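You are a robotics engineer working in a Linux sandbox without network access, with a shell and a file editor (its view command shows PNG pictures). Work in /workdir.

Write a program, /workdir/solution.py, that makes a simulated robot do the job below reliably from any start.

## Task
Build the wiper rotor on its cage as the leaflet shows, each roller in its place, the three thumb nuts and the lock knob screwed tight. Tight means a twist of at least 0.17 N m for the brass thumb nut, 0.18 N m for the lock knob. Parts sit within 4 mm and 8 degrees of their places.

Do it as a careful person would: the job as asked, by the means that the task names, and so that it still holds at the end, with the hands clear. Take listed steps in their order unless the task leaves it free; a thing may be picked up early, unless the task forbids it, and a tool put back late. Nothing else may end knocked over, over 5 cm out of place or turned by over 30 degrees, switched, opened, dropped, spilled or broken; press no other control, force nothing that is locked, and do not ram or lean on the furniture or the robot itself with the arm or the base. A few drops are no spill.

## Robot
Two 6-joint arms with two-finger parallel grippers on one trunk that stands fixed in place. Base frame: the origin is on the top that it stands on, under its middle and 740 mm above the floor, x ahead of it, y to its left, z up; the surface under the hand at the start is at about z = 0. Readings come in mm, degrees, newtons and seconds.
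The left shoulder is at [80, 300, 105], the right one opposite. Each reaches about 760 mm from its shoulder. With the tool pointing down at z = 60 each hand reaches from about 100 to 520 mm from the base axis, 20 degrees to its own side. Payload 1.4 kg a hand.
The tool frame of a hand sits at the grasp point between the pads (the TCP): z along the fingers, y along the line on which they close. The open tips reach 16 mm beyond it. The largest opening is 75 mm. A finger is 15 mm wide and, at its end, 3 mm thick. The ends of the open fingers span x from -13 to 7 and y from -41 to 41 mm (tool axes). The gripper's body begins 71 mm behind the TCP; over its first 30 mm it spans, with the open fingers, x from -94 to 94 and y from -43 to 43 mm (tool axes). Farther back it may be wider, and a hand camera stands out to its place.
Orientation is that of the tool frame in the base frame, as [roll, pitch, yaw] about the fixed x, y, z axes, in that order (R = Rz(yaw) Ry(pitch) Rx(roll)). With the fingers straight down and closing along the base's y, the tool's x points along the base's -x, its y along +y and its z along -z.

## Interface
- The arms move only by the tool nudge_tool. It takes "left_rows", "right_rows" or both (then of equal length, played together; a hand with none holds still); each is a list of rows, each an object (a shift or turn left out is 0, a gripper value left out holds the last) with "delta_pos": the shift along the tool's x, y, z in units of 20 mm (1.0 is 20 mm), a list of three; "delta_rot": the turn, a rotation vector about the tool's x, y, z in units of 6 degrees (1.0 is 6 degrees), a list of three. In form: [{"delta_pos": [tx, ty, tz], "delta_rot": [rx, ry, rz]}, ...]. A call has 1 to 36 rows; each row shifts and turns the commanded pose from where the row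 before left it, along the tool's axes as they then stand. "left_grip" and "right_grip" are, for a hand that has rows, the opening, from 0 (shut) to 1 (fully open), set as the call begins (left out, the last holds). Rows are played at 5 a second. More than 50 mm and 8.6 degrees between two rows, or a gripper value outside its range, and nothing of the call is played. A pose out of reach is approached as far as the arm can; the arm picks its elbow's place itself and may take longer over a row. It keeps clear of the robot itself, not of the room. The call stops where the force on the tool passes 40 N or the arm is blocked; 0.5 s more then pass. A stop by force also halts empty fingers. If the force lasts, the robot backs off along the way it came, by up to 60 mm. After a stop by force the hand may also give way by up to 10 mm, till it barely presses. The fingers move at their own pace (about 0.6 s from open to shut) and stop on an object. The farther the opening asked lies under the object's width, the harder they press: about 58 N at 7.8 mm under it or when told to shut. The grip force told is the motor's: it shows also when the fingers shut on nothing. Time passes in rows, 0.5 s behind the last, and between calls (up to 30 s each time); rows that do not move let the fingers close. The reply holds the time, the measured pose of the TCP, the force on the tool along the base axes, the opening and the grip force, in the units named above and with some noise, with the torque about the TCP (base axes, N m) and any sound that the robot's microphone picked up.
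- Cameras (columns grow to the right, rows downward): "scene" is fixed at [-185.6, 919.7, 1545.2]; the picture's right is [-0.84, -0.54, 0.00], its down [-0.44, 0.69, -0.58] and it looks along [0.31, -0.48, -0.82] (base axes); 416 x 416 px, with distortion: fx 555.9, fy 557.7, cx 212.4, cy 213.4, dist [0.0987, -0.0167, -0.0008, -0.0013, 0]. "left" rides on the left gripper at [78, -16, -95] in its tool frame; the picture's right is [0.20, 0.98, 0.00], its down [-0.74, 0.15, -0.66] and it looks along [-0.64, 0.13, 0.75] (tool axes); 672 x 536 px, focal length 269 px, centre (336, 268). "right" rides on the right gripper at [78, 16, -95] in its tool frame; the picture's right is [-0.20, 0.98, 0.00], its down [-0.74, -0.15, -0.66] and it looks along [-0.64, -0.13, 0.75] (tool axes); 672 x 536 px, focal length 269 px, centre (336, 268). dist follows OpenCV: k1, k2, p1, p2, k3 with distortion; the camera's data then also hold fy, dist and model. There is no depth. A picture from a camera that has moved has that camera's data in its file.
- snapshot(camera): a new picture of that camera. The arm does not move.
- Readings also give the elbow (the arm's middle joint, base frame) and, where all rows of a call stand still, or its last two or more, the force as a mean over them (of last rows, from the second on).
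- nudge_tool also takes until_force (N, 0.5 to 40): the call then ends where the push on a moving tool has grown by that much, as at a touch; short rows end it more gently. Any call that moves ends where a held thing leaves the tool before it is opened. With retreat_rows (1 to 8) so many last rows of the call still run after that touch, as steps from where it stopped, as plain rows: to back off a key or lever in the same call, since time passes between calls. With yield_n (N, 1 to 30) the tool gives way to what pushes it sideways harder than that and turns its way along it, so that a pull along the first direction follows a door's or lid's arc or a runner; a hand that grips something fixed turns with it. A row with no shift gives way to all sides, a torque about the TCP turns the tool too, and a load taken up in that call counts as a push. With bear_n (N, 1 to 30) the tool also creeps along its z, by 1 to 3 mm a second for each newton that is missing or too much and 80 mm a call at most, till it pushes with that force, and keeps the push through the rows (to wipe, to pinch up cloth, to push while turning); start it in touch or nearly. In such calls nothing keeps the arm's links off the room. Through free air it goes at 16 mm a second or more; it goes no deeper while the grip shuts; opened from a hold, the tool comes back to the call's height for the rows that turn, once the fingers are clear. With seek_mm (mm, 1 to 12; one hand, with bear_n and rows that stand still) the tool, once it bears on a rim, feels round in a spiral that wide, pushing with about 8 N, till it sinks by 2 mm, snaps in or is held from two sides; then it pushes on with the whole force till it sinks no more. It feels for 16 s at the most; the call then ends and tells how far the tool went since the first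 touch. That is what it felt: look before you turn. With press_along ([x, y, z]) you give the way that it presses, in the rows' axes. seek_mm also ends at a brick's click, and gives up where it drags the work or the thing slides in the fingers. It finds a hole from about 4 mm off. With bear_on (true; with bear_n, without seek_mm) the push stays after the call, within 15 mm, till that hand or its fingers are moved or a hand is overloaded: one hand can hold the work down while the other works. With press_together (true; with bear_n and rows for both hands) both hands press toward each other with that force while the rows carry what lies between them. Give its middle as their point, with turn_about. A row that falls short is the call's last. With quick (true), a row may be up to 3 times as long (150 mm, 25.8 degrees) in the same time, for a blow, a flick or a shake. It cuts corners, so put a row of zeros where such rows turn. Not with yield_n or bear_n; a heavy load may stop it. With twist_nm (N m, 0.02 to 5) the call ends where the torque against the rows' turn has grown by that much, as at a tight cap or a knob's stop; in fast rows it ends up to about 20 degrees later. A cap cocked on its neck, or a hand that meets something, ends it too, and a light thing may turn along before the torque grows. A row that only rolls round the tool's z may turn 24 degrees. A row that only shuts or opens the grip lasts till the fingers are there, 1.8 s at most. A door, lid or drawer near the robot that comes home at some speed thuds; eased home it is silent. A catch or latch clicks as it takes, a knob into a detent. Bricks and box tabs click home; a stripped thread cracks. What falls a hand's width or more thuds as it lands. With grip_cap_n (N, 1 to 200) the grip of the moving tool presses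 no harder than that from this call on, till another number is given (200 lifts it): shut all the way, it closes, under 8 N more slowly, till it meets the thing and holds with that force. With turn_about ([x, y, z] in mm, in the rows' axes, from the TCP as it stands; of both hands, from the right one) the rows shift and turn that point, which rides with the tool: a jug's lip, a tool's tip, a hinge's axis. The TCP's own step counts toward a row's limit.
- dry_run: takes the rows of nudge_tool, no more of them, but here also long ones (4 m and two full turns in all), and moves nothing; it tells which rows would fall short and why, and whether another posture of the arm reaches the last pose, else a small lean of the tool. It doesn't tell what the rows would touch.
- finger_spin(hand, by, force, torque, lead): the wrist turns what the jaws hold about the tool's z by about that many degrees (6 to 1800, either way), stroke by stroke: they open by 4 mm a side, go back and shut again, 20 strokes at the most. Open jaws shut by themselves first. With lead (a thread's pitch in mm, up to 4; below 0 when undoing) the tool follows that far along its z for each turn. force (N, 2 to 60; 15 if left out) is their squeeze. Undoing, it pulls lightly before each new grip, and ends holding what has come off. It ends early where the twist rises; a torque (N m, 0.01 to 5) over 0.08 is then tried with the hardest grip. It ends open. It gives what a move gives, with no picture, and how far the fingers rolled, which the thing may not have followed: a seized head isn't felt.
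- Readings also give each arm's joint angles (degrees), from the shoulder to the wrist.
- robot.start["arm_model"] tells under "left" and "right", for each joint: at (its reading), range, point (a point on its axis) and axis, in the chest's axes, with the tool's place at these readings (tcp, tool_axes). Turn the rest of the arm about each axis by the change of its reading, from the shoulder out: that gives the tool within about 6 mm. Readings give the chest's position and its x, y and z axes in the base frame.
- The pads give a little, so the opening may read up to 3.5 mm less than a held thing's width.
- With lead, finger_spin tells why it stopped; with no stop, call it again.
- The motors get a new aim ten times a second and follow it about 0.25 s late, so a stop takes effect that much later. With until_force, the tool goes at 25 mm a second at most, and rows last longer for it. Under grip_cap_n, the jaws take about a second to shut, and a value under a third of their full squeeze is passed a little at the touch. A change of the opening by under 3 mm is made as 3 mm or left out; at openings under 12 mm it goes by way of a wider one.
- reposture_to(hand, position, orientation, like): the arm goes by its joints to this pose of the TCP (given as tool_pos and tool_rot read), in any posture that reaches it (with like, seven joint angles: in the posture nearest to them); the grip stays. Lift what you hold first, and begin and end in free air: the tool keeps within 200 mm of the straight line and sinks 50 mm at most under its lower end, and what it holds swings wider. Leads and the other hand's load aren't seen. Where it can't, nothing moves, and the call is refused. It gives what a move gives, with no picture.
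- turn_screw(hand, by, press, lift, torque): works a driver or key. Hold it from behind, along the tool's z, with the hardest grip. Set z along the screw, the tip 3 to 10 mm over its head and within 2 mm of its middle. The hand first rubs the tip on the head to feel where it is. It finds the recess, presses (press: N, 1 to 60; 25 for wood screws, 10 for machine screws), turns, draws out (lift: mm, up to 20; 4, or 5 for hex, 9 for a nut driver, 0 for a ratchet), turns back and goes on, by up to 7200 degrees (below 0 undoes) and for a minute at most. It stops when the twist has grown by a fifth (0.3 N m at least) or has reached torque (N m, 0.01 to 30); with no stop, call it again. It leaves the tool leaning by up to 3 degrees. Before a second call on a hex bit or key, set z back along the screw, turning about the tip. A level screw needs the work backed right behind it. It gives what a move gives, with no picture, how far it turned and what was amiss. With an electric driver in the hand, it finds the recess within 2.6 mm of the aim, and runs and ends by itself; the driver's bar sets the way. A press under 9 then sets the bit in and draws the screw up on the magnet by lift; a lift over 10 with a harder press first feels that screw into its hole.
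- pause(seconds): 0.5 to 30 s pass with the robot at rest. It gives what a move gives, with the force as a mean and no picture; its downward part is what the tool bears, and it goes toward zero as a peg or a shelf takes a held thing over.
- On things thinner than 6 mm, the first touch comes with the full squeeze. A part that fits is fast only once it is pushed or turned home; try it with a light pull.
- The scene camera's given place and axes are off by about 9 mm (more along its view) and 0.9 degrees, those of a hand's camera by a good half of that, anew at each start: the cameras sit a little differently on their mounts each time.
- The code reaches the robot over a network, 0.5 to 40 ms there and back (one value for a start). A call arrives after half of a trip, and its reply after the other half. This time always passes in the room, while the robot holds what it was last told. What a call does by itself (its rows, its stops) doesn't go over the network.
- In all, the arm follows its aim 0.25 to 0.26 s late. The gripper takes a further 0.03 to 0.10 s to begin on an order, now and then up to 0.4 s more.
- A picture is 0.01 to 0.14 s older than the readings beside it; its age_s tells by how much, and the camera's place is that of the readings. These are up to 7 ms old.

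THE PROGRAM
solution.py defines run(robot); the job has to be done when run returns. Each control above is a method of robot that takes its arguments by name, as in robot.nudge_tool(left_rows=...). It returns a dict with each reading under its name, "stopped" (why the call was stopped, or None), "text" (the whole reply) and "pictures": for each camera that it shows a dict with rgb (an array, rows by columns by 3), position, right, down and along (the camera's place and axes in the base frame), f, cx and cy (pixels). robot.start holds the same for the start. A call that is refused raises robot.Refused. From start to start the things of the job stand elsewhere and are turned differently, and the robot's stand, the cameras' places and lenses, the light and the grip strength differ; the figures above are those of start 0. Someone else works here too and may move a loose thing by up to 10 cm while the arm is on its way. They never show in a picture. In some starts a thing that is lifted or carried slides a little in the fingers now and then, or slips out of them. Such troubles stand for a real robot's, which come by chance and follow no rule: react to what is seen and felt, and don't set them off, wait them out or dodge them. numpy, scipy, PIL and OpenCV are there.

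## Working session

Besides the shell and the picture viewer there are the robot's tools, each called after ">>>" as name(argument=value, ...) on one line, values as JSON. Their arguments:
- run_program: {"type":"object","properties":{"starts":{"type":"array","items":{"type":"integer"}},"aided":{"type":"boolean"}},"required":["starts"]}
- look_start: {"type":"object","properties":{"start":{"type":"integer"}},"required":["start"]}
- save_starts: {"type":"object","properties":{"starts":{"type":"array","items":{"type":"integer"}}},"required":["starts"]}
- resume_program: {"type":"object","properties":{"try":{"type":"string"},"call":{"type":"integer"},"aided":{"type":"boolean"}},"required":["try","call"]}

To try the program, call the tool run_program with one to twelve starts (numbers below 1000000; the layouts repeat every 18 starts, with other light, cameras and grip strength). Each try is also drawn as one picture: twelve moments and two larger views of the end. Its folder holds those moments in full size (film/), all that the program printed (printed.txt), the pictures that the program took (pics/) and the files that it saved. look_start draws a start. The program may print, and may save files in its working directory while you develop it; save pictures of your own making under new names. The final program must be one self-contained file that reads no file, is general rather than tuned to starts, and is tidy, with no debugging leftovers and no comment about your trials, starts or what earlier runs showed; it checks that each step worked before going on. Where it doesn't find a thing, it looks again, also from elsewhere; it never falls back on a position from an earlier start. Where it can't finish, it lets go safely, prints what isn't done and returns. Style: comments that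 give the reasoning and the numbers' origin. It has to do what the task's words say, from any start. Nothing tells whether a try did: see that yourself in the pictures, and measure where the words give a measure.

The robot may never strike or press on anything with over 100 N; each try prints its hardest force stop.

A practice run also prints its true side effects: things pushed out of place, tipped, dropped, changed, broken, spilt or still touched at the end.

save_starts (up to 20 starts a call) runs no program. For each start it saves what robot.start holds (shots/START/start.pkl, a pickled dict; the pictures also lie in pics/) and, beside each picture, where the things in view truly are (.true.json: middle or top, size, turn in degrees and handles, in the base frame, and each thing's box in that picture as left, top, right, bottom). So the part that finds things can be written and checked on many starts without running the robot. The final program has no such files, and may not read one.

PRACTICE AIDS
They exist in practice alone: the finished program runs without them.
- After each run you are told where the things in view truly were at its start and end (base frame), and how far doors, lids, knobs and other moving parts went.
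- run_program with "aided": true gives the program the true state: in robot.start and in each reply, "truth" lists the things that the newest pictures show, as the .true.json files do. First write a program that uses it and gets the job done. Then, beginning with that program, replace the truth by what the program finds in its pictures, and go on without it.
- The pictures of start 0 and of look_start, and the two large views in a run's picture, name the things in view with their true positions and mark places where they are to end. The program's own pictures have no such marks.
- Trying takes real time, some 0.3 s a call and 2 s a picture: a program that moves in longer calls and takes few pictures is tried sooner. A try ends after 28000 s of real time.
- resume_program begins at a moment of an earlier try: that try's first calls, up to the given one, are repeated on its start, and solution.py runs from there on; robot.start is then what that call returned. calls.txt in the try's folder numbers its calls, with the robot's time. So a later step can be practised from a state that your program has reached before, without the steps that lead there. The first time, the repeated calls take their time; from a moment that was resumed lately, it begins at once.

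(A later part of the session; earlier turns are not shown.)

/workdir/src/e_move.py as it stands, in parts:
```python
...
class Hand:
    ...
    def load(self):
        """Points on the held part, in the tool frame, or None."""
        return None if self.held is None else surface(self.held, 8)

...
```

>>> run_program(starts=[85,86,87,88,89,90,91,92,93,94])

```text
start 85: the program ran to its end; ended at 2117 s after 816 calls; force stops 0; side effects: none; picture: runs/037_start85/film.png
truly, at the start (base frame, mm): long roller middle [417.0, 98.0, 21.0], turned -59.0 degrees; short roller middle [163.0, -194.0, 11.0], turned 92.0 degrees; short roller middle [409.0, 248.0, 11.0], turned -108.0 degrees; long roller middle [532.0, -103.0, 21.0], turned 83.0 degrees; medium roller middle [244.0, -31.0, 16.0], turned 95.0 degrees; guide ring middle [477.0, -361.0, 11.0], turned -86.0 degrees; medium roller middle [351.0, -10.0, 16.0], turned -79.0 degrees; long roller middle [475.0, -40.0, 21.0], turned 169.0 degrees; short roller middle [413.0, -37.0, 11.0], turned -70.0 degrees; medium roller middle [535.0, -219.0, 16.0], turned -88.0 degrees; long roller middle [487.0, -100.0, 21.0], turned 66.0 degrees; spreader disc middle [166.0, -332.0, 7.0], turned -162.0 degrees; hex coupling middle [244.0, -400.0, 10.0], turned 13.0 degrees; brass thumb nut middle [466.0, -152.0, 7.0], turned 172.0 degrees; brass thumb nut middle [321.0, -318.0, 7.0], turned -8.0 degrees; brass thumb nut middle [302.0, -385.0, 7.0], turned 79.0 degrees
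truly, at the end (base frame, mm): long roller middle [355.0, -205.0, 61.0], turned -94.0 degrees; short roller middle [415.0, -170.0, 101.0], turned 137.0 degrees; medium roller middle [415.0, -170.0, 34.0], turned 38.0 degrees; short roller middle [354.0, -205.0, 143.0], turned -169.0 degrees; long roller middle [416.0, -170.0, 133.0], turned 97.0 degrees; medium roller middle [355.0, -136.0, 106.0], turned 65.0 degrees; guide ring middle [375.0, -170.0, 86.0], turned -90.0 degrees; medium roller middle [416.0, -170.0, 66.0], turned -89.0 degrees; long roller middle [355.0, -204.0, 111.0], turned 171.0 degrees; short roller middle [355.0, -204.0, 29.0], turned -78.0 degrees; medium roller middle [355.0, -136.0, 138.0], turned -81.0 degrees; short roller middle [355.0, -135.0, 71.0], turned 98.0 degrees; long roller middle [355.0, -136.0, 39.0], turned 105.0 degrees; drive spider middle [385.0, -170.0, 193.0], turned -90.0 degrees; spreader disc middle [375.0, -169.0, 191.0], turned 171.0 degrees; hex coupling middle [376.0, -170.0, 207.0], turned 81.0 degrees
Trouble with the drive spider on the rods: it is no longer where it was
Trouble with the spreader disc on the shaft: the right arm would come too near the robot's body
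Trouble with the spreader disc on the shaft: the right arm would come too near the robot's body

start 86: the program ran to its end; ended at 2184 s after 874 calls; force stops 0; side effects: none; picture: runs/037_start86/film.png
truly, at the start (base frame, mm): long roller middle [354.0, 431.0, 21.0], turned -59.0 degrees; short roller middle [459.0, 73.0, 11.0], turned -147.0 degrees; medium roller middle [477.0, 224.0, 16.0], turned -47.0 degrees; short roller middle [317.0, 268.0, 11.0], turned 117.0 degrees; long roller middle [215.0, 343.0, 21.0], turned -84.0 degrees; medium roller middle [528.0, -92.0, 16.0], turned 28.0 degrees; guide ring middle [405.0, -210.0, 16.0], turned -70.0 degrees; medium roller middle [342.0, 158.0, 16.0], turned -65.0 degrees; long roller middle [213.0, 162.0, 21.0], turned -81.0 degrees; short roller middle [460.0, 300.0, 11.0], turned 27.0 degrees; medium roller middle [399.0, 335.0, 16.0], turned 146.0 degrees; short roller middle [537.0, 43.0, 11.0], turned 90.0 degrees; long roller middle [492.0, -40.0, 21.0], turned -4.0 degrees; drive spider middle [128.0, -23.0, 37.0], turned 131.0 degrees; spreader disc middle [360.0, -350.0, 7.0], turned -23.0 degrees; hex coupling middle [518.0, -304.0, 10.0], turned 44.0 degrees
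truly, at the end (base frame, mm): long roller middle [355.0, -55.0, 111.0], turned -117.0 degrees; medium roller middle [355.0, 14.0, 138.0], turned 67.0 degrees; short roller middle [355.0, -55.0, 143.0], turned 86.0 degrees; long roller middle [415.0, -21.0, 133.0], turned -171.0 degrees; medium roller middle [415.0, -20.0, 66.0], turned 43.0 degrees; guide ring middle [375.0, -20.0, 86.0], turned -90.0 degrees; short roller middle [415.0, -20.0, 101.0], turned -20.0 degrees; medium roller middle [354.0, 15.0, 106.0], turned 115.0 degrees; long roller middle [355.0, 15.0, 39.0], turned -18.0 degrees; drive spider middle [370.0, -29.0, 193.0], turned 150.0 degrees; spreader disc middle [375.0, -20.0, 191.0], turned 32.0 degrees; hex coupling middle [375.0, -21.0, 207.0], turned 80.0 degrees; brass thumb nut middle [415.0, -20.0, 169.0], turned -134.0 degrees; brass thumb nut middle [355.0, 15.0, 169.0], turned 8.0 degrees; brass thumb nut middle [355.0, -55.0, 169.0], turned 114.0 degrees; lock knob middle [375.0, -21.0, 225.0], turned 160.0 degrees
Trouble with the medium roller in layer 3 of the red rod: the left arm was stopped: stopped in row 6 (left hand): the held thing left the tool; the commanded pose is now the measured one
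Trouble with the thumb nut on the red rod: the left arm would come too near the robot's body
Trouble with the thumb nut on the red rod: the left arm would come too near the robot's body
Trouble with the thumb nut on the yellow rod: it is no longer where it was

start 87: the program ran to its end; ended at 1902 s after 772 calls; force stops 0; side effects: none; picture: runs/037_start87/film.png
truly, at the start (base frame, mm): long roller middle [31.0, 447.0, 21.0], turned 146.0 degrees; short roller middle [419.0, 360.0, 11.0], turned 76.0 degrees; medium roller middle [434.0, 484.0, 16.0], turned 127.0 degrees; short roller middle [413.0, 411.0, 11.0], turned -46.0 degrees; long roller middle [484.0, 617.0, 21.0], turned -26.0 degrees; medium roller middle [279.0, 325.0, 16.0], turned 167.0 degrees; guide ring middle [469.0, 54.0, 11.0], turned -72.0 degrees; medium roller middle [329.0, 537.0, 16.0], turned 11.0 degrees; long roller middle [278.0, 274.0, 21.0], turned 57.0 degrees; short roller middle [424.0, 623.0, 11.0], turned -165.0 degrees; medium roller middle [272.0, 624.0, 16.0], turned 45.0 degrees; short roller middle [357.0, 387.0, 11.0], turned 94.0 degrees; long roller middle [289.0, 379.0, 21.0], turned 60.0 degrees; drive spider middle [369.0, -133.0, 37.0], turned 45.0 degrees; hex coupling middle [187.0, 250.0, 10.0], turned 26.0 degrees; brass thumb nut middle [118.0, 64.0, 7.0], turned -57.0 degrees
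truly, at the end (base frame, mm): medium roller middle [355.0, 264.0, 138.0], turned 82.0 degrees; short roller middle [416.0, 230.0, 101.0], turned -92.0 degrees; long roller middle [355.0, 195.0, 111.0], turned -72.0 degrees; medium roller middle [415.0, 230.0, 34.0], turned 146.0 degrees; guide ring middle [375.0, 229.0, 86.0], turned -90.0 degrees; medium roller middle [355.0, 264.0, 106.0], turned -44.0 degrees; long roller middle [355.0, 265.0, 39.0], turned 32.0 degrees; short roller middle [355.0, 195.0, 143.0], turned 136.0 degrees; medium roller middle [415.0, 230.0, 66.0], turned -45.0 degrees; drive spider middle [370.0, 238.0, 192.0], turned 30.0 degrees; spreader disc middle [375.0, 230.0, 191.0], turned 158.0 degrees; hex coupling middle [374.0, 230.0, 207.0], turned -40.0 degrees; brass thumb nut middle [355.0, 195.0, 169.0], turned -9.0 degrees; brass thumb nut middle [355.0, 265.0, 169.0], turned 106.0 degrees; lock knob middle [374.0, 230.0, 225.0], turned -79.0 degrees

start 88: the program ran to its end; ended at 1969 s after 779 calls; force stops 0; side effects: none; picture: runs/037_start88/film.png
truly, at the start (base frame, mm): long roller middle [257.0, 318.0, 21.0], turned -9.0 degrees; medium roller middle [130.0, 241.0, 16.0], turned -142.0 degrees; short roller middle [161.0, 148.0, 11.0], turned 116.0 degrees; guide ring middle [371.0, -247.0, 16.0], turned -71.0 degrees; medium roller middle [326.0, 131.0, 16.0], turned 74.0 degrees; long roller middle [277.0, 183.0, 21.0], turned -77.0 degrees; short roller middle [202.0, 157.0, 11.0], turned 95.0 degrees; short roller middle [209.0, 25.0, 11.0], turned 123.0 degrees; long roller middle [389.0, 54.0, 21.0], turned -25.0 degrees; drive spider middle [530.0, -325.0, 37.0], turned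 25.0 degrees; spreader disc middle [136.0, -442.0, 7.0], turned 53.0 degrees; hex coupling middle [216.0, -73.0, 10.0], turned 176.0 degrees; brass thumb nut middle [200.0, 107.0, 7.0], turned 92.0 degrees; brass thumb nut middle [426.0, -376.0, 7.0], turned -93.0 degrees; lock knob middle [212.0, -435.0, 8.0], turned -176.0 degrees; rotor leaflet middle [574.0, 133.0, 133.0], turned -91.0 degrees
truly, at the end (base frame, mm): long roller middle [365.0, -71.0, 133.0], turned -83.0 degrees; short roller middle [305.0, -35.0, 71.0], turned -103.0 degrees; medium roller middle [305.0, -36.0, 138.0], turned 157.0 degrees; short roller middle [364.0, -70.0, 101.0], turned 116.0 degrees; long roller middle [305.0, -36.0, 39.0], turned 175.0 degrees; medium roller middle [365.0, -70.0, 66.0], turned 21.0 degrees; guide ring middle [325.0, -71.0, 86.0], turned -89.0 degrees; medium roller middle [305.0, -36.0, 106.0], turned 39.0 degrees; long roller middle [305.0, -104.0, 111.0], turned -107.0 degrees; short roller middle [305.0, -104.0, 143.0], turned 50.0 degrees; short roller middle [305.0, -105.0, 29.0], turned 107.0 degrees; long roller middle [305.0, -104.0, 61.0], turned -14.0 degrees; drive spider middle [320.0, -61.0, 192.0], turned 30.0 degrees; spreader disc middle [325.0, -69.0, 191.0], turned -176.0 degrees; hex coupling middle [325.0, -69.0, 207.0], turned -160.0 degrees; brass thumb nut middle [305.0, -105.0, 169.0], turned 44.0 degrees
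Trouble with the medium roller in layer 4 of the red rod: the right arm would come too near the robot's body
Trouble with the medium roller in layer 4 of the red rod: the right arm would come too near the robot's body
Trouble with the medium roller in layer 4 of the red rod: the right arm would come too near the robot's body
Trouble with the medium roller in layer 4 of the red rod: the right arm would come too near the robot's body
Trouble with the medium roller in layer 4 of the red rod: the right arm would come too near the robot's body
Trouble with the medium roller in layer 4 of the red rod: the right arm would come too near the robot's body
Trouble with the medium roller in layer 4 of the red rod: the right arm would come too near the robot's body

start 89: the program ran to its end; ended at 2138 s after 857 calls; force stops 0; side effects: none; picture: runs/037_start89/film.png
truly, at the start (base frame, mm): long roller middle [480.0, 117.0, 21.0], turned 116.0 degrees; short roller middle [286.0, 47.0, 11.0], turned 111.0 degrees; medium roller middle [515.0, -188.0, 16.0], turned 10.0 degrees; short roller middle [351.0, -114.0, 11.0], turned 21.0 degrees; long roller middle [161.0, -109.0, 21.0], turned 151.0 degrees; medium roller middle [403.0, -114.0, 16.0], turned 98.0 degrees; guide ring middle [535.0, -373.0, 4.0], turned -77.0 degrees; medium roller middle [256.0, 105.0, 16.0], turned 32.0 degrees; long roller middle [354.0, 15.0, 21.0], turned 33.0 degrees; short roller middle [371.0, 130.0, 11.0], turned 154.0 degrees; medium roller middle [93.0, -76.0, 16.0], turned -145.0 degrees; short roller middle [450.0, -175.0, 11.0], turned 45.0 degrees; long roller middle [464.0, -256.0, 21.0], turned -58.0 degrees; drive spider middle [555.0, -508.0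, 37.0], turned 84.0 degrees; spreader disc middle [112.0, -451.0, 7.0], turned 104.0 degrees; hex coupling middle [300.0, -141.0, 10.0], turned 1.0 degrees
truly, at the end (base frame, mm): long roller middle [355.0, -305.0, 111.0], turned 69.0 degrees; short roller middle [356.0, -235.0, 71.0], turned 66.0 degrees; medium roller middle [355.0, -235.0, 138.0], turned 38.0 degrees; guide ring middle [375.0, -270.0, 86.0], turned -90.0 degrees; long roller middle [355.0, -235.0, 39.0], turned 11.0 degrees; short roller middle [416.0, -270.0, 101.0], turned 96.0 degrees; medium roller middle [355.0, -235.0, 106.0], turned 154.0 degrees; short roller middle [355.0, -304.0, 143.0], turned 136.0 degrees; long roller middle [415.0, -270.0, 133.0], turned -133.0 degrees; drive spider middle [370.0, -278.0, 192.0], turned 150.0 degrees; spreader disc middle [375.0, -270.0, 191.0], turned 84.0 degrees; hex coupling middle [375.0, -269.0, 207.0], turned -41.0 degrees; brass thumb nut middle [415.0, -270.0, 169.0], turned -91.0 degrees; brass thumb nut middle [355.0, -305.0, 169.0], turned 146.0 degrees; brass thumb nut middle [355.0, -235.0, 169.0], turned 102.0 degrees; lock knob middle [375.0, -269.0, 225.0], turned 98.0 degrees
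Trouble with the guide ring on the rods: the fingers missed it
Trouble with the guide ring on the rods: the right arm was stopped: stopped in row 3 (right hand): the held thing left the tool; the commanded pose is now the measured one
Trouble with the short roller in layer 3 of the green rod: it is no longer where it was
Trouble with the thumb nut on the yellow rod: the right arm would come too near the robot's body
Trouble with the thumb nut on the yellow rod: the right arm would come too near the robot's body
Trouble with the thumb nut on the yellow rod: the left arm would come too near the robot's body
Trouble with the thumb nut on the yellow rod: the left arm would come too near the robot's body
Trouble with the thumb nut on the yellow rod: seen from close by, it is out of reach in this way
Trouble with the thumb nut on the yellow rod: the left arm would come too near the robot's body

start 90: the program ran to its end; ended at 1969 s after 776 calls; force stops 0; side effects: none; picture: runs/037_start90/film.png
truly, at the start (base frame, mm): long roller middle [256.0, 218.0, 21.0], turned 140.0 degrees; short roller middle [345.0, 316.0, 11.0], turned 153.0 degrees; medium roller middle [330.0, 409.0, 16.0], turned 103.0 degrees; short roller middle [213.0, -44.0, 11.0], turned 20.0 degrees; long roller middle [301.0, 263.0, 21.0], turned -12.0 degrees; medium roller middle [132.0, 189.0, 16.0], turned 154.0 degrees; guide ring middle [394.0, -294.0, 15.0], turned -66.0 degrees; medium roller middle [231.0, 34.0, 16.0], turned 15.0 degrees; long roller middle [311.0, 134.0, 21.0], turned 160.0 degrees; short roller middle [461.0, 159.0, 11.0], turned 16.0 degrees; medium roller middle [264.0, -26.0, 16.0], turned -12.0 degrees; short roller middle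 [461.0, 39.0, 11.0], turned 15.0 degrees; long roller middle [400.0, 37.0, 21.0], turned -132.0 degrees; drive spider middle [312.0, -516.0, 37.0], turned 174.0 degrees; spreader disc middle [163.0, -189.0, 7.0], turned -171.0 degrees; hex coupling middle [492.0, -68.0, 10.0], turned 35.0 degrees
truly, at the end (base frame, mm): long roller middle [355.0, -105.0, 111.0], turned 96.0 degrees; short roller middle [355.0, -105.0, 143.0], turned 110.0 degrees; medium roller middle [355.0, -36.0, 106.0], turned 25.0 degrees; short roller middle [355.0, -36.0, 71.0], turned -11.0 degrees; long roller middle [414.0, -70.0, 133.0], turned -57.0 degrees; medium roller middle [355.0, -36.0, 138.0], turned -131.0 degrees; guide ring middle [375.0, -71.0, 86.0], turned 30.0 degrees; medium roller middle [415.0, -70.0, 66.0], turned -13.0 degrees; long roller middle [355.0, -105.0, 61.0], turned 126.0 degrees; short roller middle [415.0, -70.0, 101.0], turned -26.0 degrees; short roller middle [355.0, -104.0, 29.0], turned 33.0 degrees; long roller middle [354.0, -35.0, 39.0], turned -126.0 degrees; drive spider middle [385.0, -70.0, 193.0], turned -90.0 degrees; spreader disc middle [375.0, -70.0, 191.0], turned 140.0 degrees; hex coupling middle [375.0, -70.0, 207.0], turned 21.0 degrees; brass thumb nut middle [415.0, -70.0, 169.0], turned -106.0 degrees
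Trouble with the short roller in layer 3 of the green rod: it is no longer where it was

start 91: the program ran to its end; ended at 1999 s after 803 calls; force stops 0; side effects: none; picture: runs/037_start91/film.png
truly, at the start (base frame, mm): long roller middle [466.0, 21.0, 21.0], turned -30.0 degrees; short roller middle [317.0, 381.0, 11.0], turned 141.0 degrees; medium roller middle [160.0, 389.0, 16.0], turned -125.0 degrees; short roller middle [295.0, 257.0, 11.0], turned -47.0 degrees; long roller middle [419.0, 225.0, 21.0], turned -121.0 degrees; medium roller middle [272.0, -73.0, 16.0], turned 115.0 degrees; guide ring middle [421.0, -162.0, 16.0], turned -78.0 degrees; medium roller middle [439.0, 354.0, 16.0], turned 84.0 degrees; long roller middle [461.0, 212.0, 21.0], turned 9.0 degrees; short roller middle [206.0, 10.0, 11.0], turned -97.0 degrees; medium roller middle [334.0, 158.0, 16.0], turned -121.0 degrees; short roller middle [435.0, 466.0, 11.0], turned 117.0 degrees; long roller middle [401.0, 300.0, 21.0], turned 71.0 degrees; drive spider middle [265.0, -298.0, 37.0], turned 145.0 degrees; spreader disc middle [139.0, -68.0, 7.0], turned -118.0 degrees; hex coupling middle [221.0, -35.0, 10.0], turned 54.0 degrees
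truly, at the end (base frame, mm): long roller middle [415.0, 30.0, 133.0], turned -88.0 degrees; medium roller middle [355.0, 64.0, 138.0], turned -125.0 degrees; short roller middle [415.0, 30.0, 101.0], turned -61.0 degrees; medium roller middle [415.0, 30.0, 66.0], turned 145.0 degrees; guide ring middle [375.0, 30.0, 86.0], turned -90.0 degrees; medium roller middle [355.0, 65.0, 106.0], turned 38.0 degrees; long roller middle [355.0, -5.0, 111.0], turned -21.0 degrees; short roller middle [355.0, 65.0, 71.0], turned -66.0 degrees; medium roller middle [415.0, 30.0, 34.0], turned -124.0 degrees; short roller middle [355.0, -5.0, 143.0], turned 42.0 degrees; long roller middle [355.0, 64.0, 39.0], turned 35.0 degrees; drive spider middle [370.0, 22.0, 193.0], turned 150.0 degrees; spreader disc middle [375.0, 31.0, 191.0], turned -121.0 degrees; hex coupling middle [375.0, 31.0, 207.0], turned 78.0 degrees; brass thumb nut middle [355.0, -5.0, 169.0], turned 150.0 degrees; brass thumb nut middle [355.0, 65.0, 169.0], turned 150.0 degrees
Trouble with the guide ring on the rods: the fingers missed it

start 92: the program ran to its end; ended at 2005 s after 792 calls; force stops 0; side effects: none; picture: runs/037_start92/film.png
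truly, at the start (base frame, mm): long roller middle [263.0, 151.0, 21.0], turned -126.0 degrees; short roller middle [466.0, -90.0, 11.0], turned 110.0 degrees; medium roller middle [195.0, -12.0, 16.0], turned -38.0 degrees; short roller middle [68.0, 52.0, 11.0], turned -79.0 degrees; long roller middle [115.0, 103.0, 21.0], turned 25.0 degrees; medium roller middle [184.0, -199.0, 16.0], turned -127.0 degrees; guide ring middle [338.0, -382.0, 11.0], turned -61.0 degrees; long roller middle [436.0, 106.0, 21.0], turned 114.0 degrees; short roller middle [191.0, 216.0, 11.0], turned -88.0 degrees; medium roller middle [480.0, 76.0, 16.0], turned 177.0 degrees; short roller middle [248.0, -122.0, 11.0], turned 169.0 degrees; drive spider middle [461.0, -539.0, 37.0], turned -122.0 degrees; spreader disc middle [346.0, -514.0, 7.0], turned -89.0 degrees; hex coupling middle [190.0, -412.0, 10.0], turned -7.0 degrees; brass thumb nut middle [505.0, -31.0, 7.0], turned -170.0 degrees; brass thumb nut middle [281.0, -282.0, 7.0], turned -105.0 degrees
truly, at the end (base frame, mm): long roller middle [355.0, -204.0, 61.0], turned -171.0 degrees; short roller middle [355.0, -136.0, 71.0], turned 141.0 degrees; medium roller middle [415.0, -170.0, 66.0], turned -69.0 degrees; short roller middle [355.0, -204.0, 143.0], turned 162.0 degrees; long roller middle [355.0, -204.0, 111.0], turned -35.0 degrees; medium roller middle [355.0, -135.0, 106.0], turned -97.0 degrees; guide ring middle [375.0, -170.0, 86.0], turned 30.0 degrees; long roller middle [415.0, -170.0, 133.0], turned 84.0 degrees; short roller middle [415.0, -170.0, 101.0], turned -147.0 degrees; medium roller middle [355.0, -135.0, 138.0], turned 161.0 degrees; short roller middle [355.0, -204.0, 29.0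], turned 144.0 degrees; long roller middle [355.0, -135.0, 39.0], turned 11.0 degrees; drive spider middle [385.0, -169.0, 192.0], turned -90.0 degrees; spreader disc middle [376.0, -170.0, 191.0], turned -49.0 degrees; hex coupling middle [375.0, -169.0, 207.0], turned 78.0 degrees; brass thumb nut middle [355.0, -135.0, 169.0], turned -173.0 degrees
Trouble with the thumb nut on the yellow rod: the right arm was stopped: stopped in row 4 (right hand): the held thing left the tool; the commanded pose is now the measured one
Trouble with the thumb nut on the yellow rod: the left arm would come too near the robot's body
Trouble with the thumb nut on the yellow rod: the right arm would come too near the robot's body
Trouble with the thumb nut on the yellow rod: it is no longer where it was

start 93: the program ran to its end; ended at 2115 s after 868 calls; force stops 0; side effects: none; picture: runs/037_start93/film.png
truly, at the start (base frame, mm): long roller middle [118.0, 10.0, 21.0], turned 92.0 degrees; short roller middle [359.0, 286.0, 11.0], turned -85.0 degrees; medium roller middle [419.0, 186.0, 16.0], turned 69.0 degrees; short roller middle [554.0, 83.0, 11.0], turned 92.0 degrees; long roller middle [135.0, 96.0, 21.0], turned -59.0 degrees; medium roller middle [226.0, 442.0, 16.0], turned 34.0 degrees; guide ring middle [426.0, -135.0, 14.0], turned -69.0 degrees; medium roller middle [446.0, 358.0, 16.0], turned -98.0 degrees; long roller middle [424.0, 226.0, 21.0], turned -177.0 degrees; short roller middle [212.0, 266.0, 11.0], turned 134.0 degrees; medium roller middle [251.0, 148.0, 16.0], turned -62.0 degrees; short roller middle [230.0, 212.0, 11.0], turned 73.0 degrees; long roller middle [343.0, 135.0, 21.0], turned -77.0 degrees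; drive spider middle [582.0, -176.0, 37.0], turned 42.0 degrees; spreader disc middle [208.0, -123.0, 7.0], turned -81.0 degrees; hex coupling middle [281.0, -90.0, 10.0], turned -96.0 degrees
truly, at the end (base frame, mm): medium roller middle [355.0, 65.0, 138.0], turned 144.0 degrees; long roller middle [355.0, -5.0, 111.0], turned -45.0 degrees; medium roller middle [415.0, 30.0, 66.0], turned -39.0 degrees; guide ring middle [375.0, 29.0, 86.0], turned -90.0 degrees; medium roller middle [355.0, 64.0, 106.0], turned -144.0 degrees; long roller middle [415.0, 30.0, 133.0], turned 154.0 degrees; short roller middle [355.0, -4.0, 143.0], turned 78.0 degrees; medium roller middle [415.0, 29.0, 34.0], turned -56.0 degrees; long roller middle [355.0, 64.0, 39.0], turned -11.0 degrees; drive spider middle [370.0, 39.0, 193.0], turned 30.0 degrees; spreader disc middle [375.0, 30.0, 191.0], turned -70.0 degrees; hex coupling middle [375.0, 30.0, 207.0], turned -160.0 degrees; brass thumb nut middle [355.0, -5.0, 169.0], turned -139.0 degrees; brass thumb nut middle [355.0, 65.0, 169.0], turned 111.0 degrees; brass thumb nut middle [415.0, 30.0, 169.0], turned 138.0 degrees; lock knob middle [375.0, 30.0, 225.0], turned 57.0 degrees
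Trouble with the medium roller in layer 2 of the green rod: it is no longer where it was
Trouble with the hex coupling on the shaft: it would not go on

start 94: the program ran to its end; ended at 1998 s after 803 calls; force stops 0; side effects: none; picture: runs/037_start94/film.png
truly, at the start (base frame, mm): long roller middle [337.0, 258.0, 21.0], turned 178.0 degrees; short roller middle [268.0, -157.0, 11.0], turned -156.0 degrees; medium roller middle [329.0, 74.0, 16.0], turned -30.0 degrees; short roller middle [210.0, 65.0, 11.0], turned -177.0 degrees; long roller middle [462.0, 118.0, 21.0], turned 115.0 degrees; medium roller middle [393.0, 263.0, 16.0], turned -151.0 degrees; guide ring middle [383.0, -235.0, 13.0], turned -70.0 degrees; medium roller middle [275.0, 96.0, 16.0], turned -67.0 degrees; long roller middle [358.0, 340.0, 21.0], turned -121.0 degrees; short roller middle [454.0, 276.0, 11.0], turned -42.0 degrees; medium roller middle [166.0, 101.0, 16.0], turned 5.0 degrees; short roller middle [519.0, -5.0, 11.0], turned -163.0 degrees; long roller middle [487.0, 72.0, 21.0], turned 35.0 degrees; drive spider middle [245.0, -376.0, 37.0], turned -110.0 degrees; spreader disc middle [250.0, -85.0, 7.0], turned 93.0 degrees; hex coupling middle [211.0, -146.0, 10.0], turned 90.0 degrees
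truly, at the end (base frame, mm): long roller middle [355.0, -105.0, 111.0], turned 149.0 degrees; short roller middle [355.0, -105.0, 29.0], turned -157.0 degrees; short roller middle [355.0, -35.0, 71.0], turned 139.0 degrees; long roller middle [355.0, -35.0, 39.0], turned 102.0 degrees; medium roller middle [355.0, -36.0, 138.0], turned 164.0 degrees; guide ring middle [375.0, -69.0, 86.0], turned -90.0 degrees; medium roller middle [355.0, -35.0, 106.0], turned -97.0 degrees; long roller middle [415.0, -70.0, 133.0], turned -169.0 degrees; short roller middle [355.0, -105.0, 143.0], turned -102.0 degrees; medium roller middle [415.0, -70.0, 66.0], turned -35.0 degrees; short roller middle [415.0, -70.0, 101.0], turned -129.0 degrees; long roller middle [355.0, -105.0, 61.0], turned 35.0 degrees; drive spider middle [384.0, -70.0, 193.0], turned -90.0 degrees; spreader disc middle [375.0, -69.0, 191.0], turned 89.0 degrees; hex coupling middle [374.0, -70.0, 207.0], turned 141.0 degrees; brass thumb nut middle [355.0, -105.0, 169.0], turned -99.0 degrees
```

```bash
cd /workdir && cat > t15.py <<'E'
import cv2,os,sys,json,numpy as np
run=sys.argv[1]; jig=json.loads(sys.argv[2]); ims=[]
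for s,(x,y) in jig.items():
    d=f'runs/{run}_start{s}/pics'; f=max((f for f in os.listdir(d) if f.endswith('png')),key=lambda f:int(f.split('_')[0]))
    j=json.load(open(f'{d}/{f[:-4]}.json')); im=cv2.imread(f'{d}/{f}')
    l=np.array([j['right'],j['down'],j['along']])@(np.array([x,y,165.])-j['position']); p=l[:2]/l[2]*j['f']+[j['cx'],j['cy']]; k=190/(j['f']*105/l[2])
    c=cv2.warpAffine(im,np.array([[k,0,150-k*p[0]],[0,k,200-k*p[1]]]),(300,420),flags=cv2.INTER_CUBIC); cv2.putText(c,s,(5,22),0,.8,(0,255,255),2); ims.append(c)
ims+=[0*ims[0]]*(-len(ims)%5)
cv2.imwrite('v/a.png',np.vstack([np.hstack(ims[i:i+5]) for i in range(0,len(ims),5)]))
E
python3 t15.py 037 '{"85":[375,-170],"86":[375,-20],"87":[375,230],"88":[325,-70],"89":[375,-270],"90":[375,-70],"91":[375,30],"92":[375,-170],"93":[375,30],"94":[375,-70]}'; grep -l -E 'Gave up|Not sure|could not' runs/037_*/printed.txt
```

```text
(no output)
```

View /workdir/v/a.png

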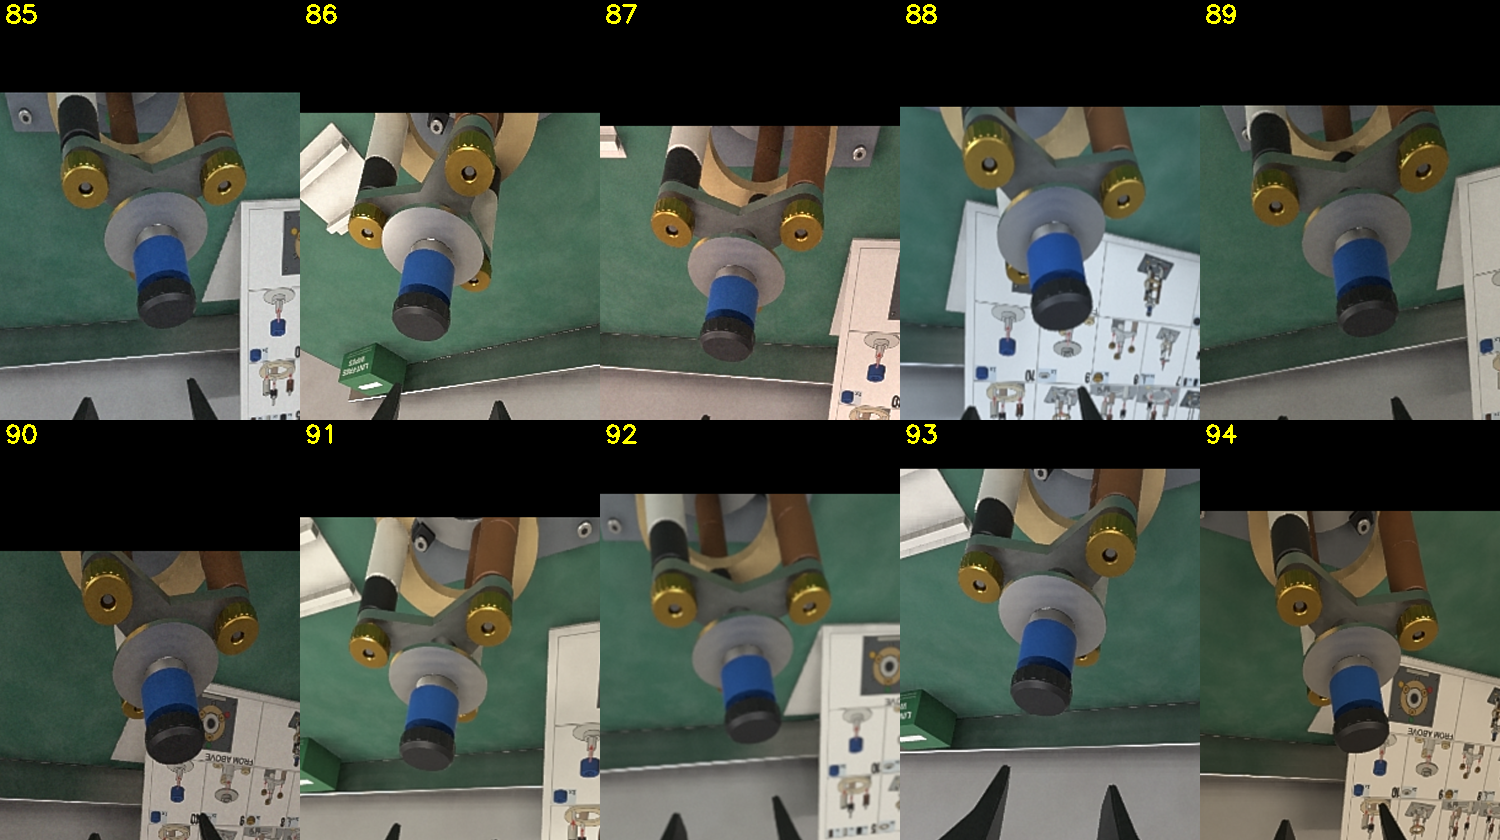

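```bash
cd /workdir && cat > t16.py <<'E'
import cv2,os,json,numpy as np
ims=[]
for s,(x,y) in {"85":[375,-170],"87":[375,230],"92":[375,-170]}.items():
    d=f'runs/037_start{s}/pics'; F=sorted((f for f in os.listdir(d) if f.endswith('png') and 'scene' not in f),key=lambda f:-int(f.split('_')[0])); n=0
    for f in F:
        j=json.load(open(f'{d}/{f[:-4]}.json')); e=np.array(j['position']); t=np.array([x+40,y,169.])
        l=np.array([j['right'],j['down'],j['along']])@(t-e); p=l[:2]/l[2]*j['f']+[j['cx'],j['cy']]
        u=(t-e)[:2]/np.linalg.norm((t-e)[:2]); aside=abs(40*u[1])
        if not(60<l[2]<300 and 30<p[0]<640 and 20<p[1]<330 and aside>15): continue
        k=150/(j['f']*55/l[2]); c=cv2.warpAffine(cv2.imread(f'{d}/{f}'),np.array([[k,0,150-k*p[0]],[0,k,150-k*p[1]]]),(300,300),flags=cv2.INTER_CUBIC)[::-1,::-1].copy()
        cv2.putText(c,s+' '+f[:-4],(5,22),0,.7,(0,255,255),2); ims.append(c); n+=1
        if n==4: break
    ims+=[np.zeros((300,300,3),np.uint8)]*(4-n)
cv2.imwrite('v/a.png',np.vstack([np.hstack(ims[i:i+4]) for i in range(0,12,4)]))
E
python3 t16.py
```

```text
(no output)
```

View /workdir/v/a.png

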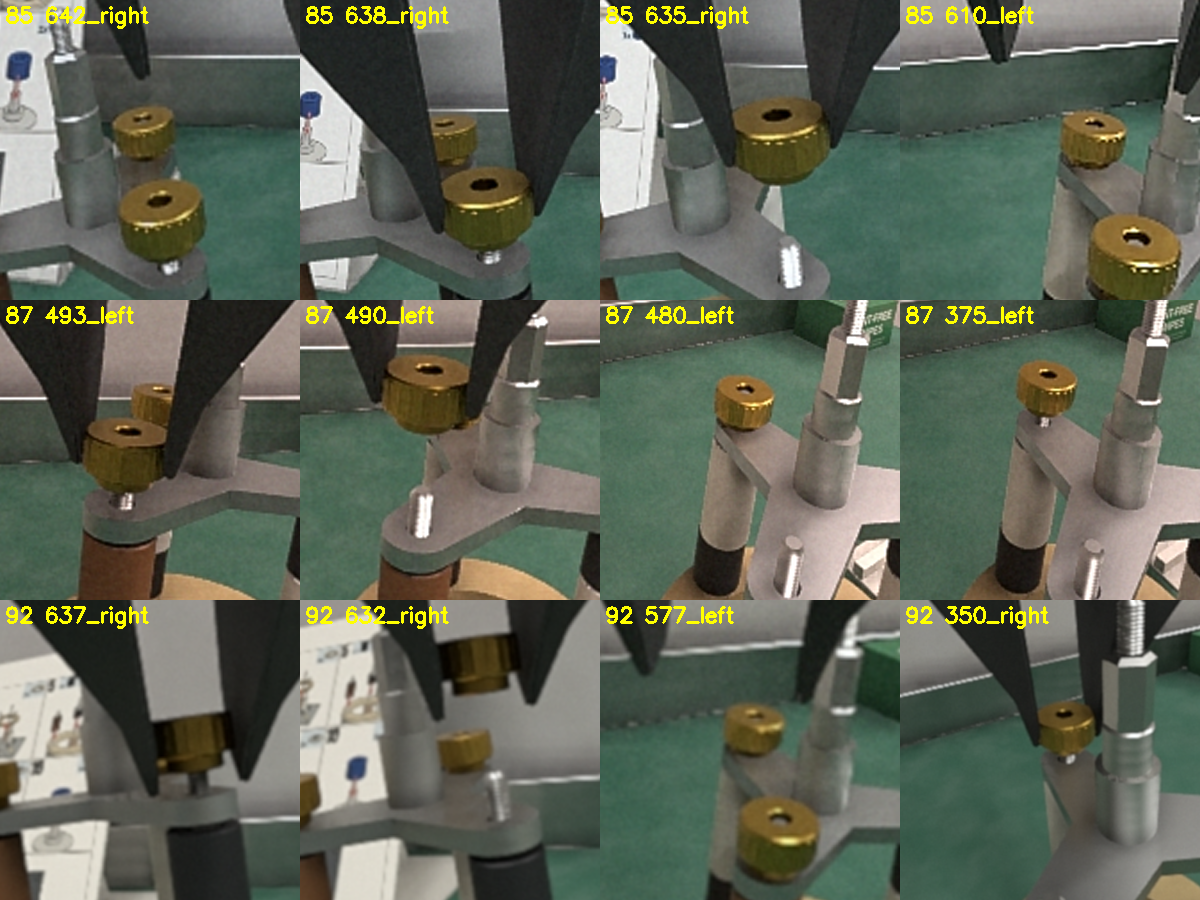

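```bash
cd /workdir && cmp solution.py old/final_037.py && echo same && wc -l solution.py && python3 -m py_compile solution.py && echo compiles; cat t16.py; grep -n -i -E "open\(|pickle|imwrite|\.save\(|truth|np\.load|debug|TODO|start [0-9]|trial|earlier run" solution.py | head -20
```

```text
same
2496 solution.py
compiles
import cv2,os,json,numpy as np
ims=[]
for s,(x,y) in {"85":[375,-170],"87":[375,230],"92":[375,-170]}.items():
    d=f'runs/037_start{s}/pics'; F=sorted((f for f in os.listdir(d) if f.endswith('png') and 'scene' not in f),key=lambda f:-int(f.split('_')[0])); n=0
    for f in F:
        j=json.load(open(f'{d}/{f[:-4]}.json')); e=np.array(j['position']); t=np.array([x+40,y,169.])
        l=np.array([j['right'],j['down'],j['along']])@(t-e); p=l[:2]/l[2]*j['f']+[j['cx'],j['cy']]
        u=(t-e)[:2]/np.linalg.norm((t-e)[:2]); aside=abs(40*u[1])
        if not(60<l[2]<300 and 30<p[0]<640 and 20<p[1]<330 and aside>15): continue
        k=150/(j['f']*55/l[2]); c=cv2.warpAffine(cv2.imread(f'{d}/{f}'),np.array([[k,0,150-k*p[0]],[0,k,150-k*p[1]]]),(300,300),flags=cv2.INTER_CUBIC)[::-1,::-1].copy()
        cv2.putText(c,s+' '+f[:-4],(5,22),0,.7,(0,255,255),2); ims.append(c); n+=1
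        if n==4: break
    ims+=[np.zeros((300,300,3),np.uint8)]*(4-n)
cv2.imwrite('v/a.png',np.vstack([np.hstack(ims[i:i+4]) for i in range(0,12,4)]))
```

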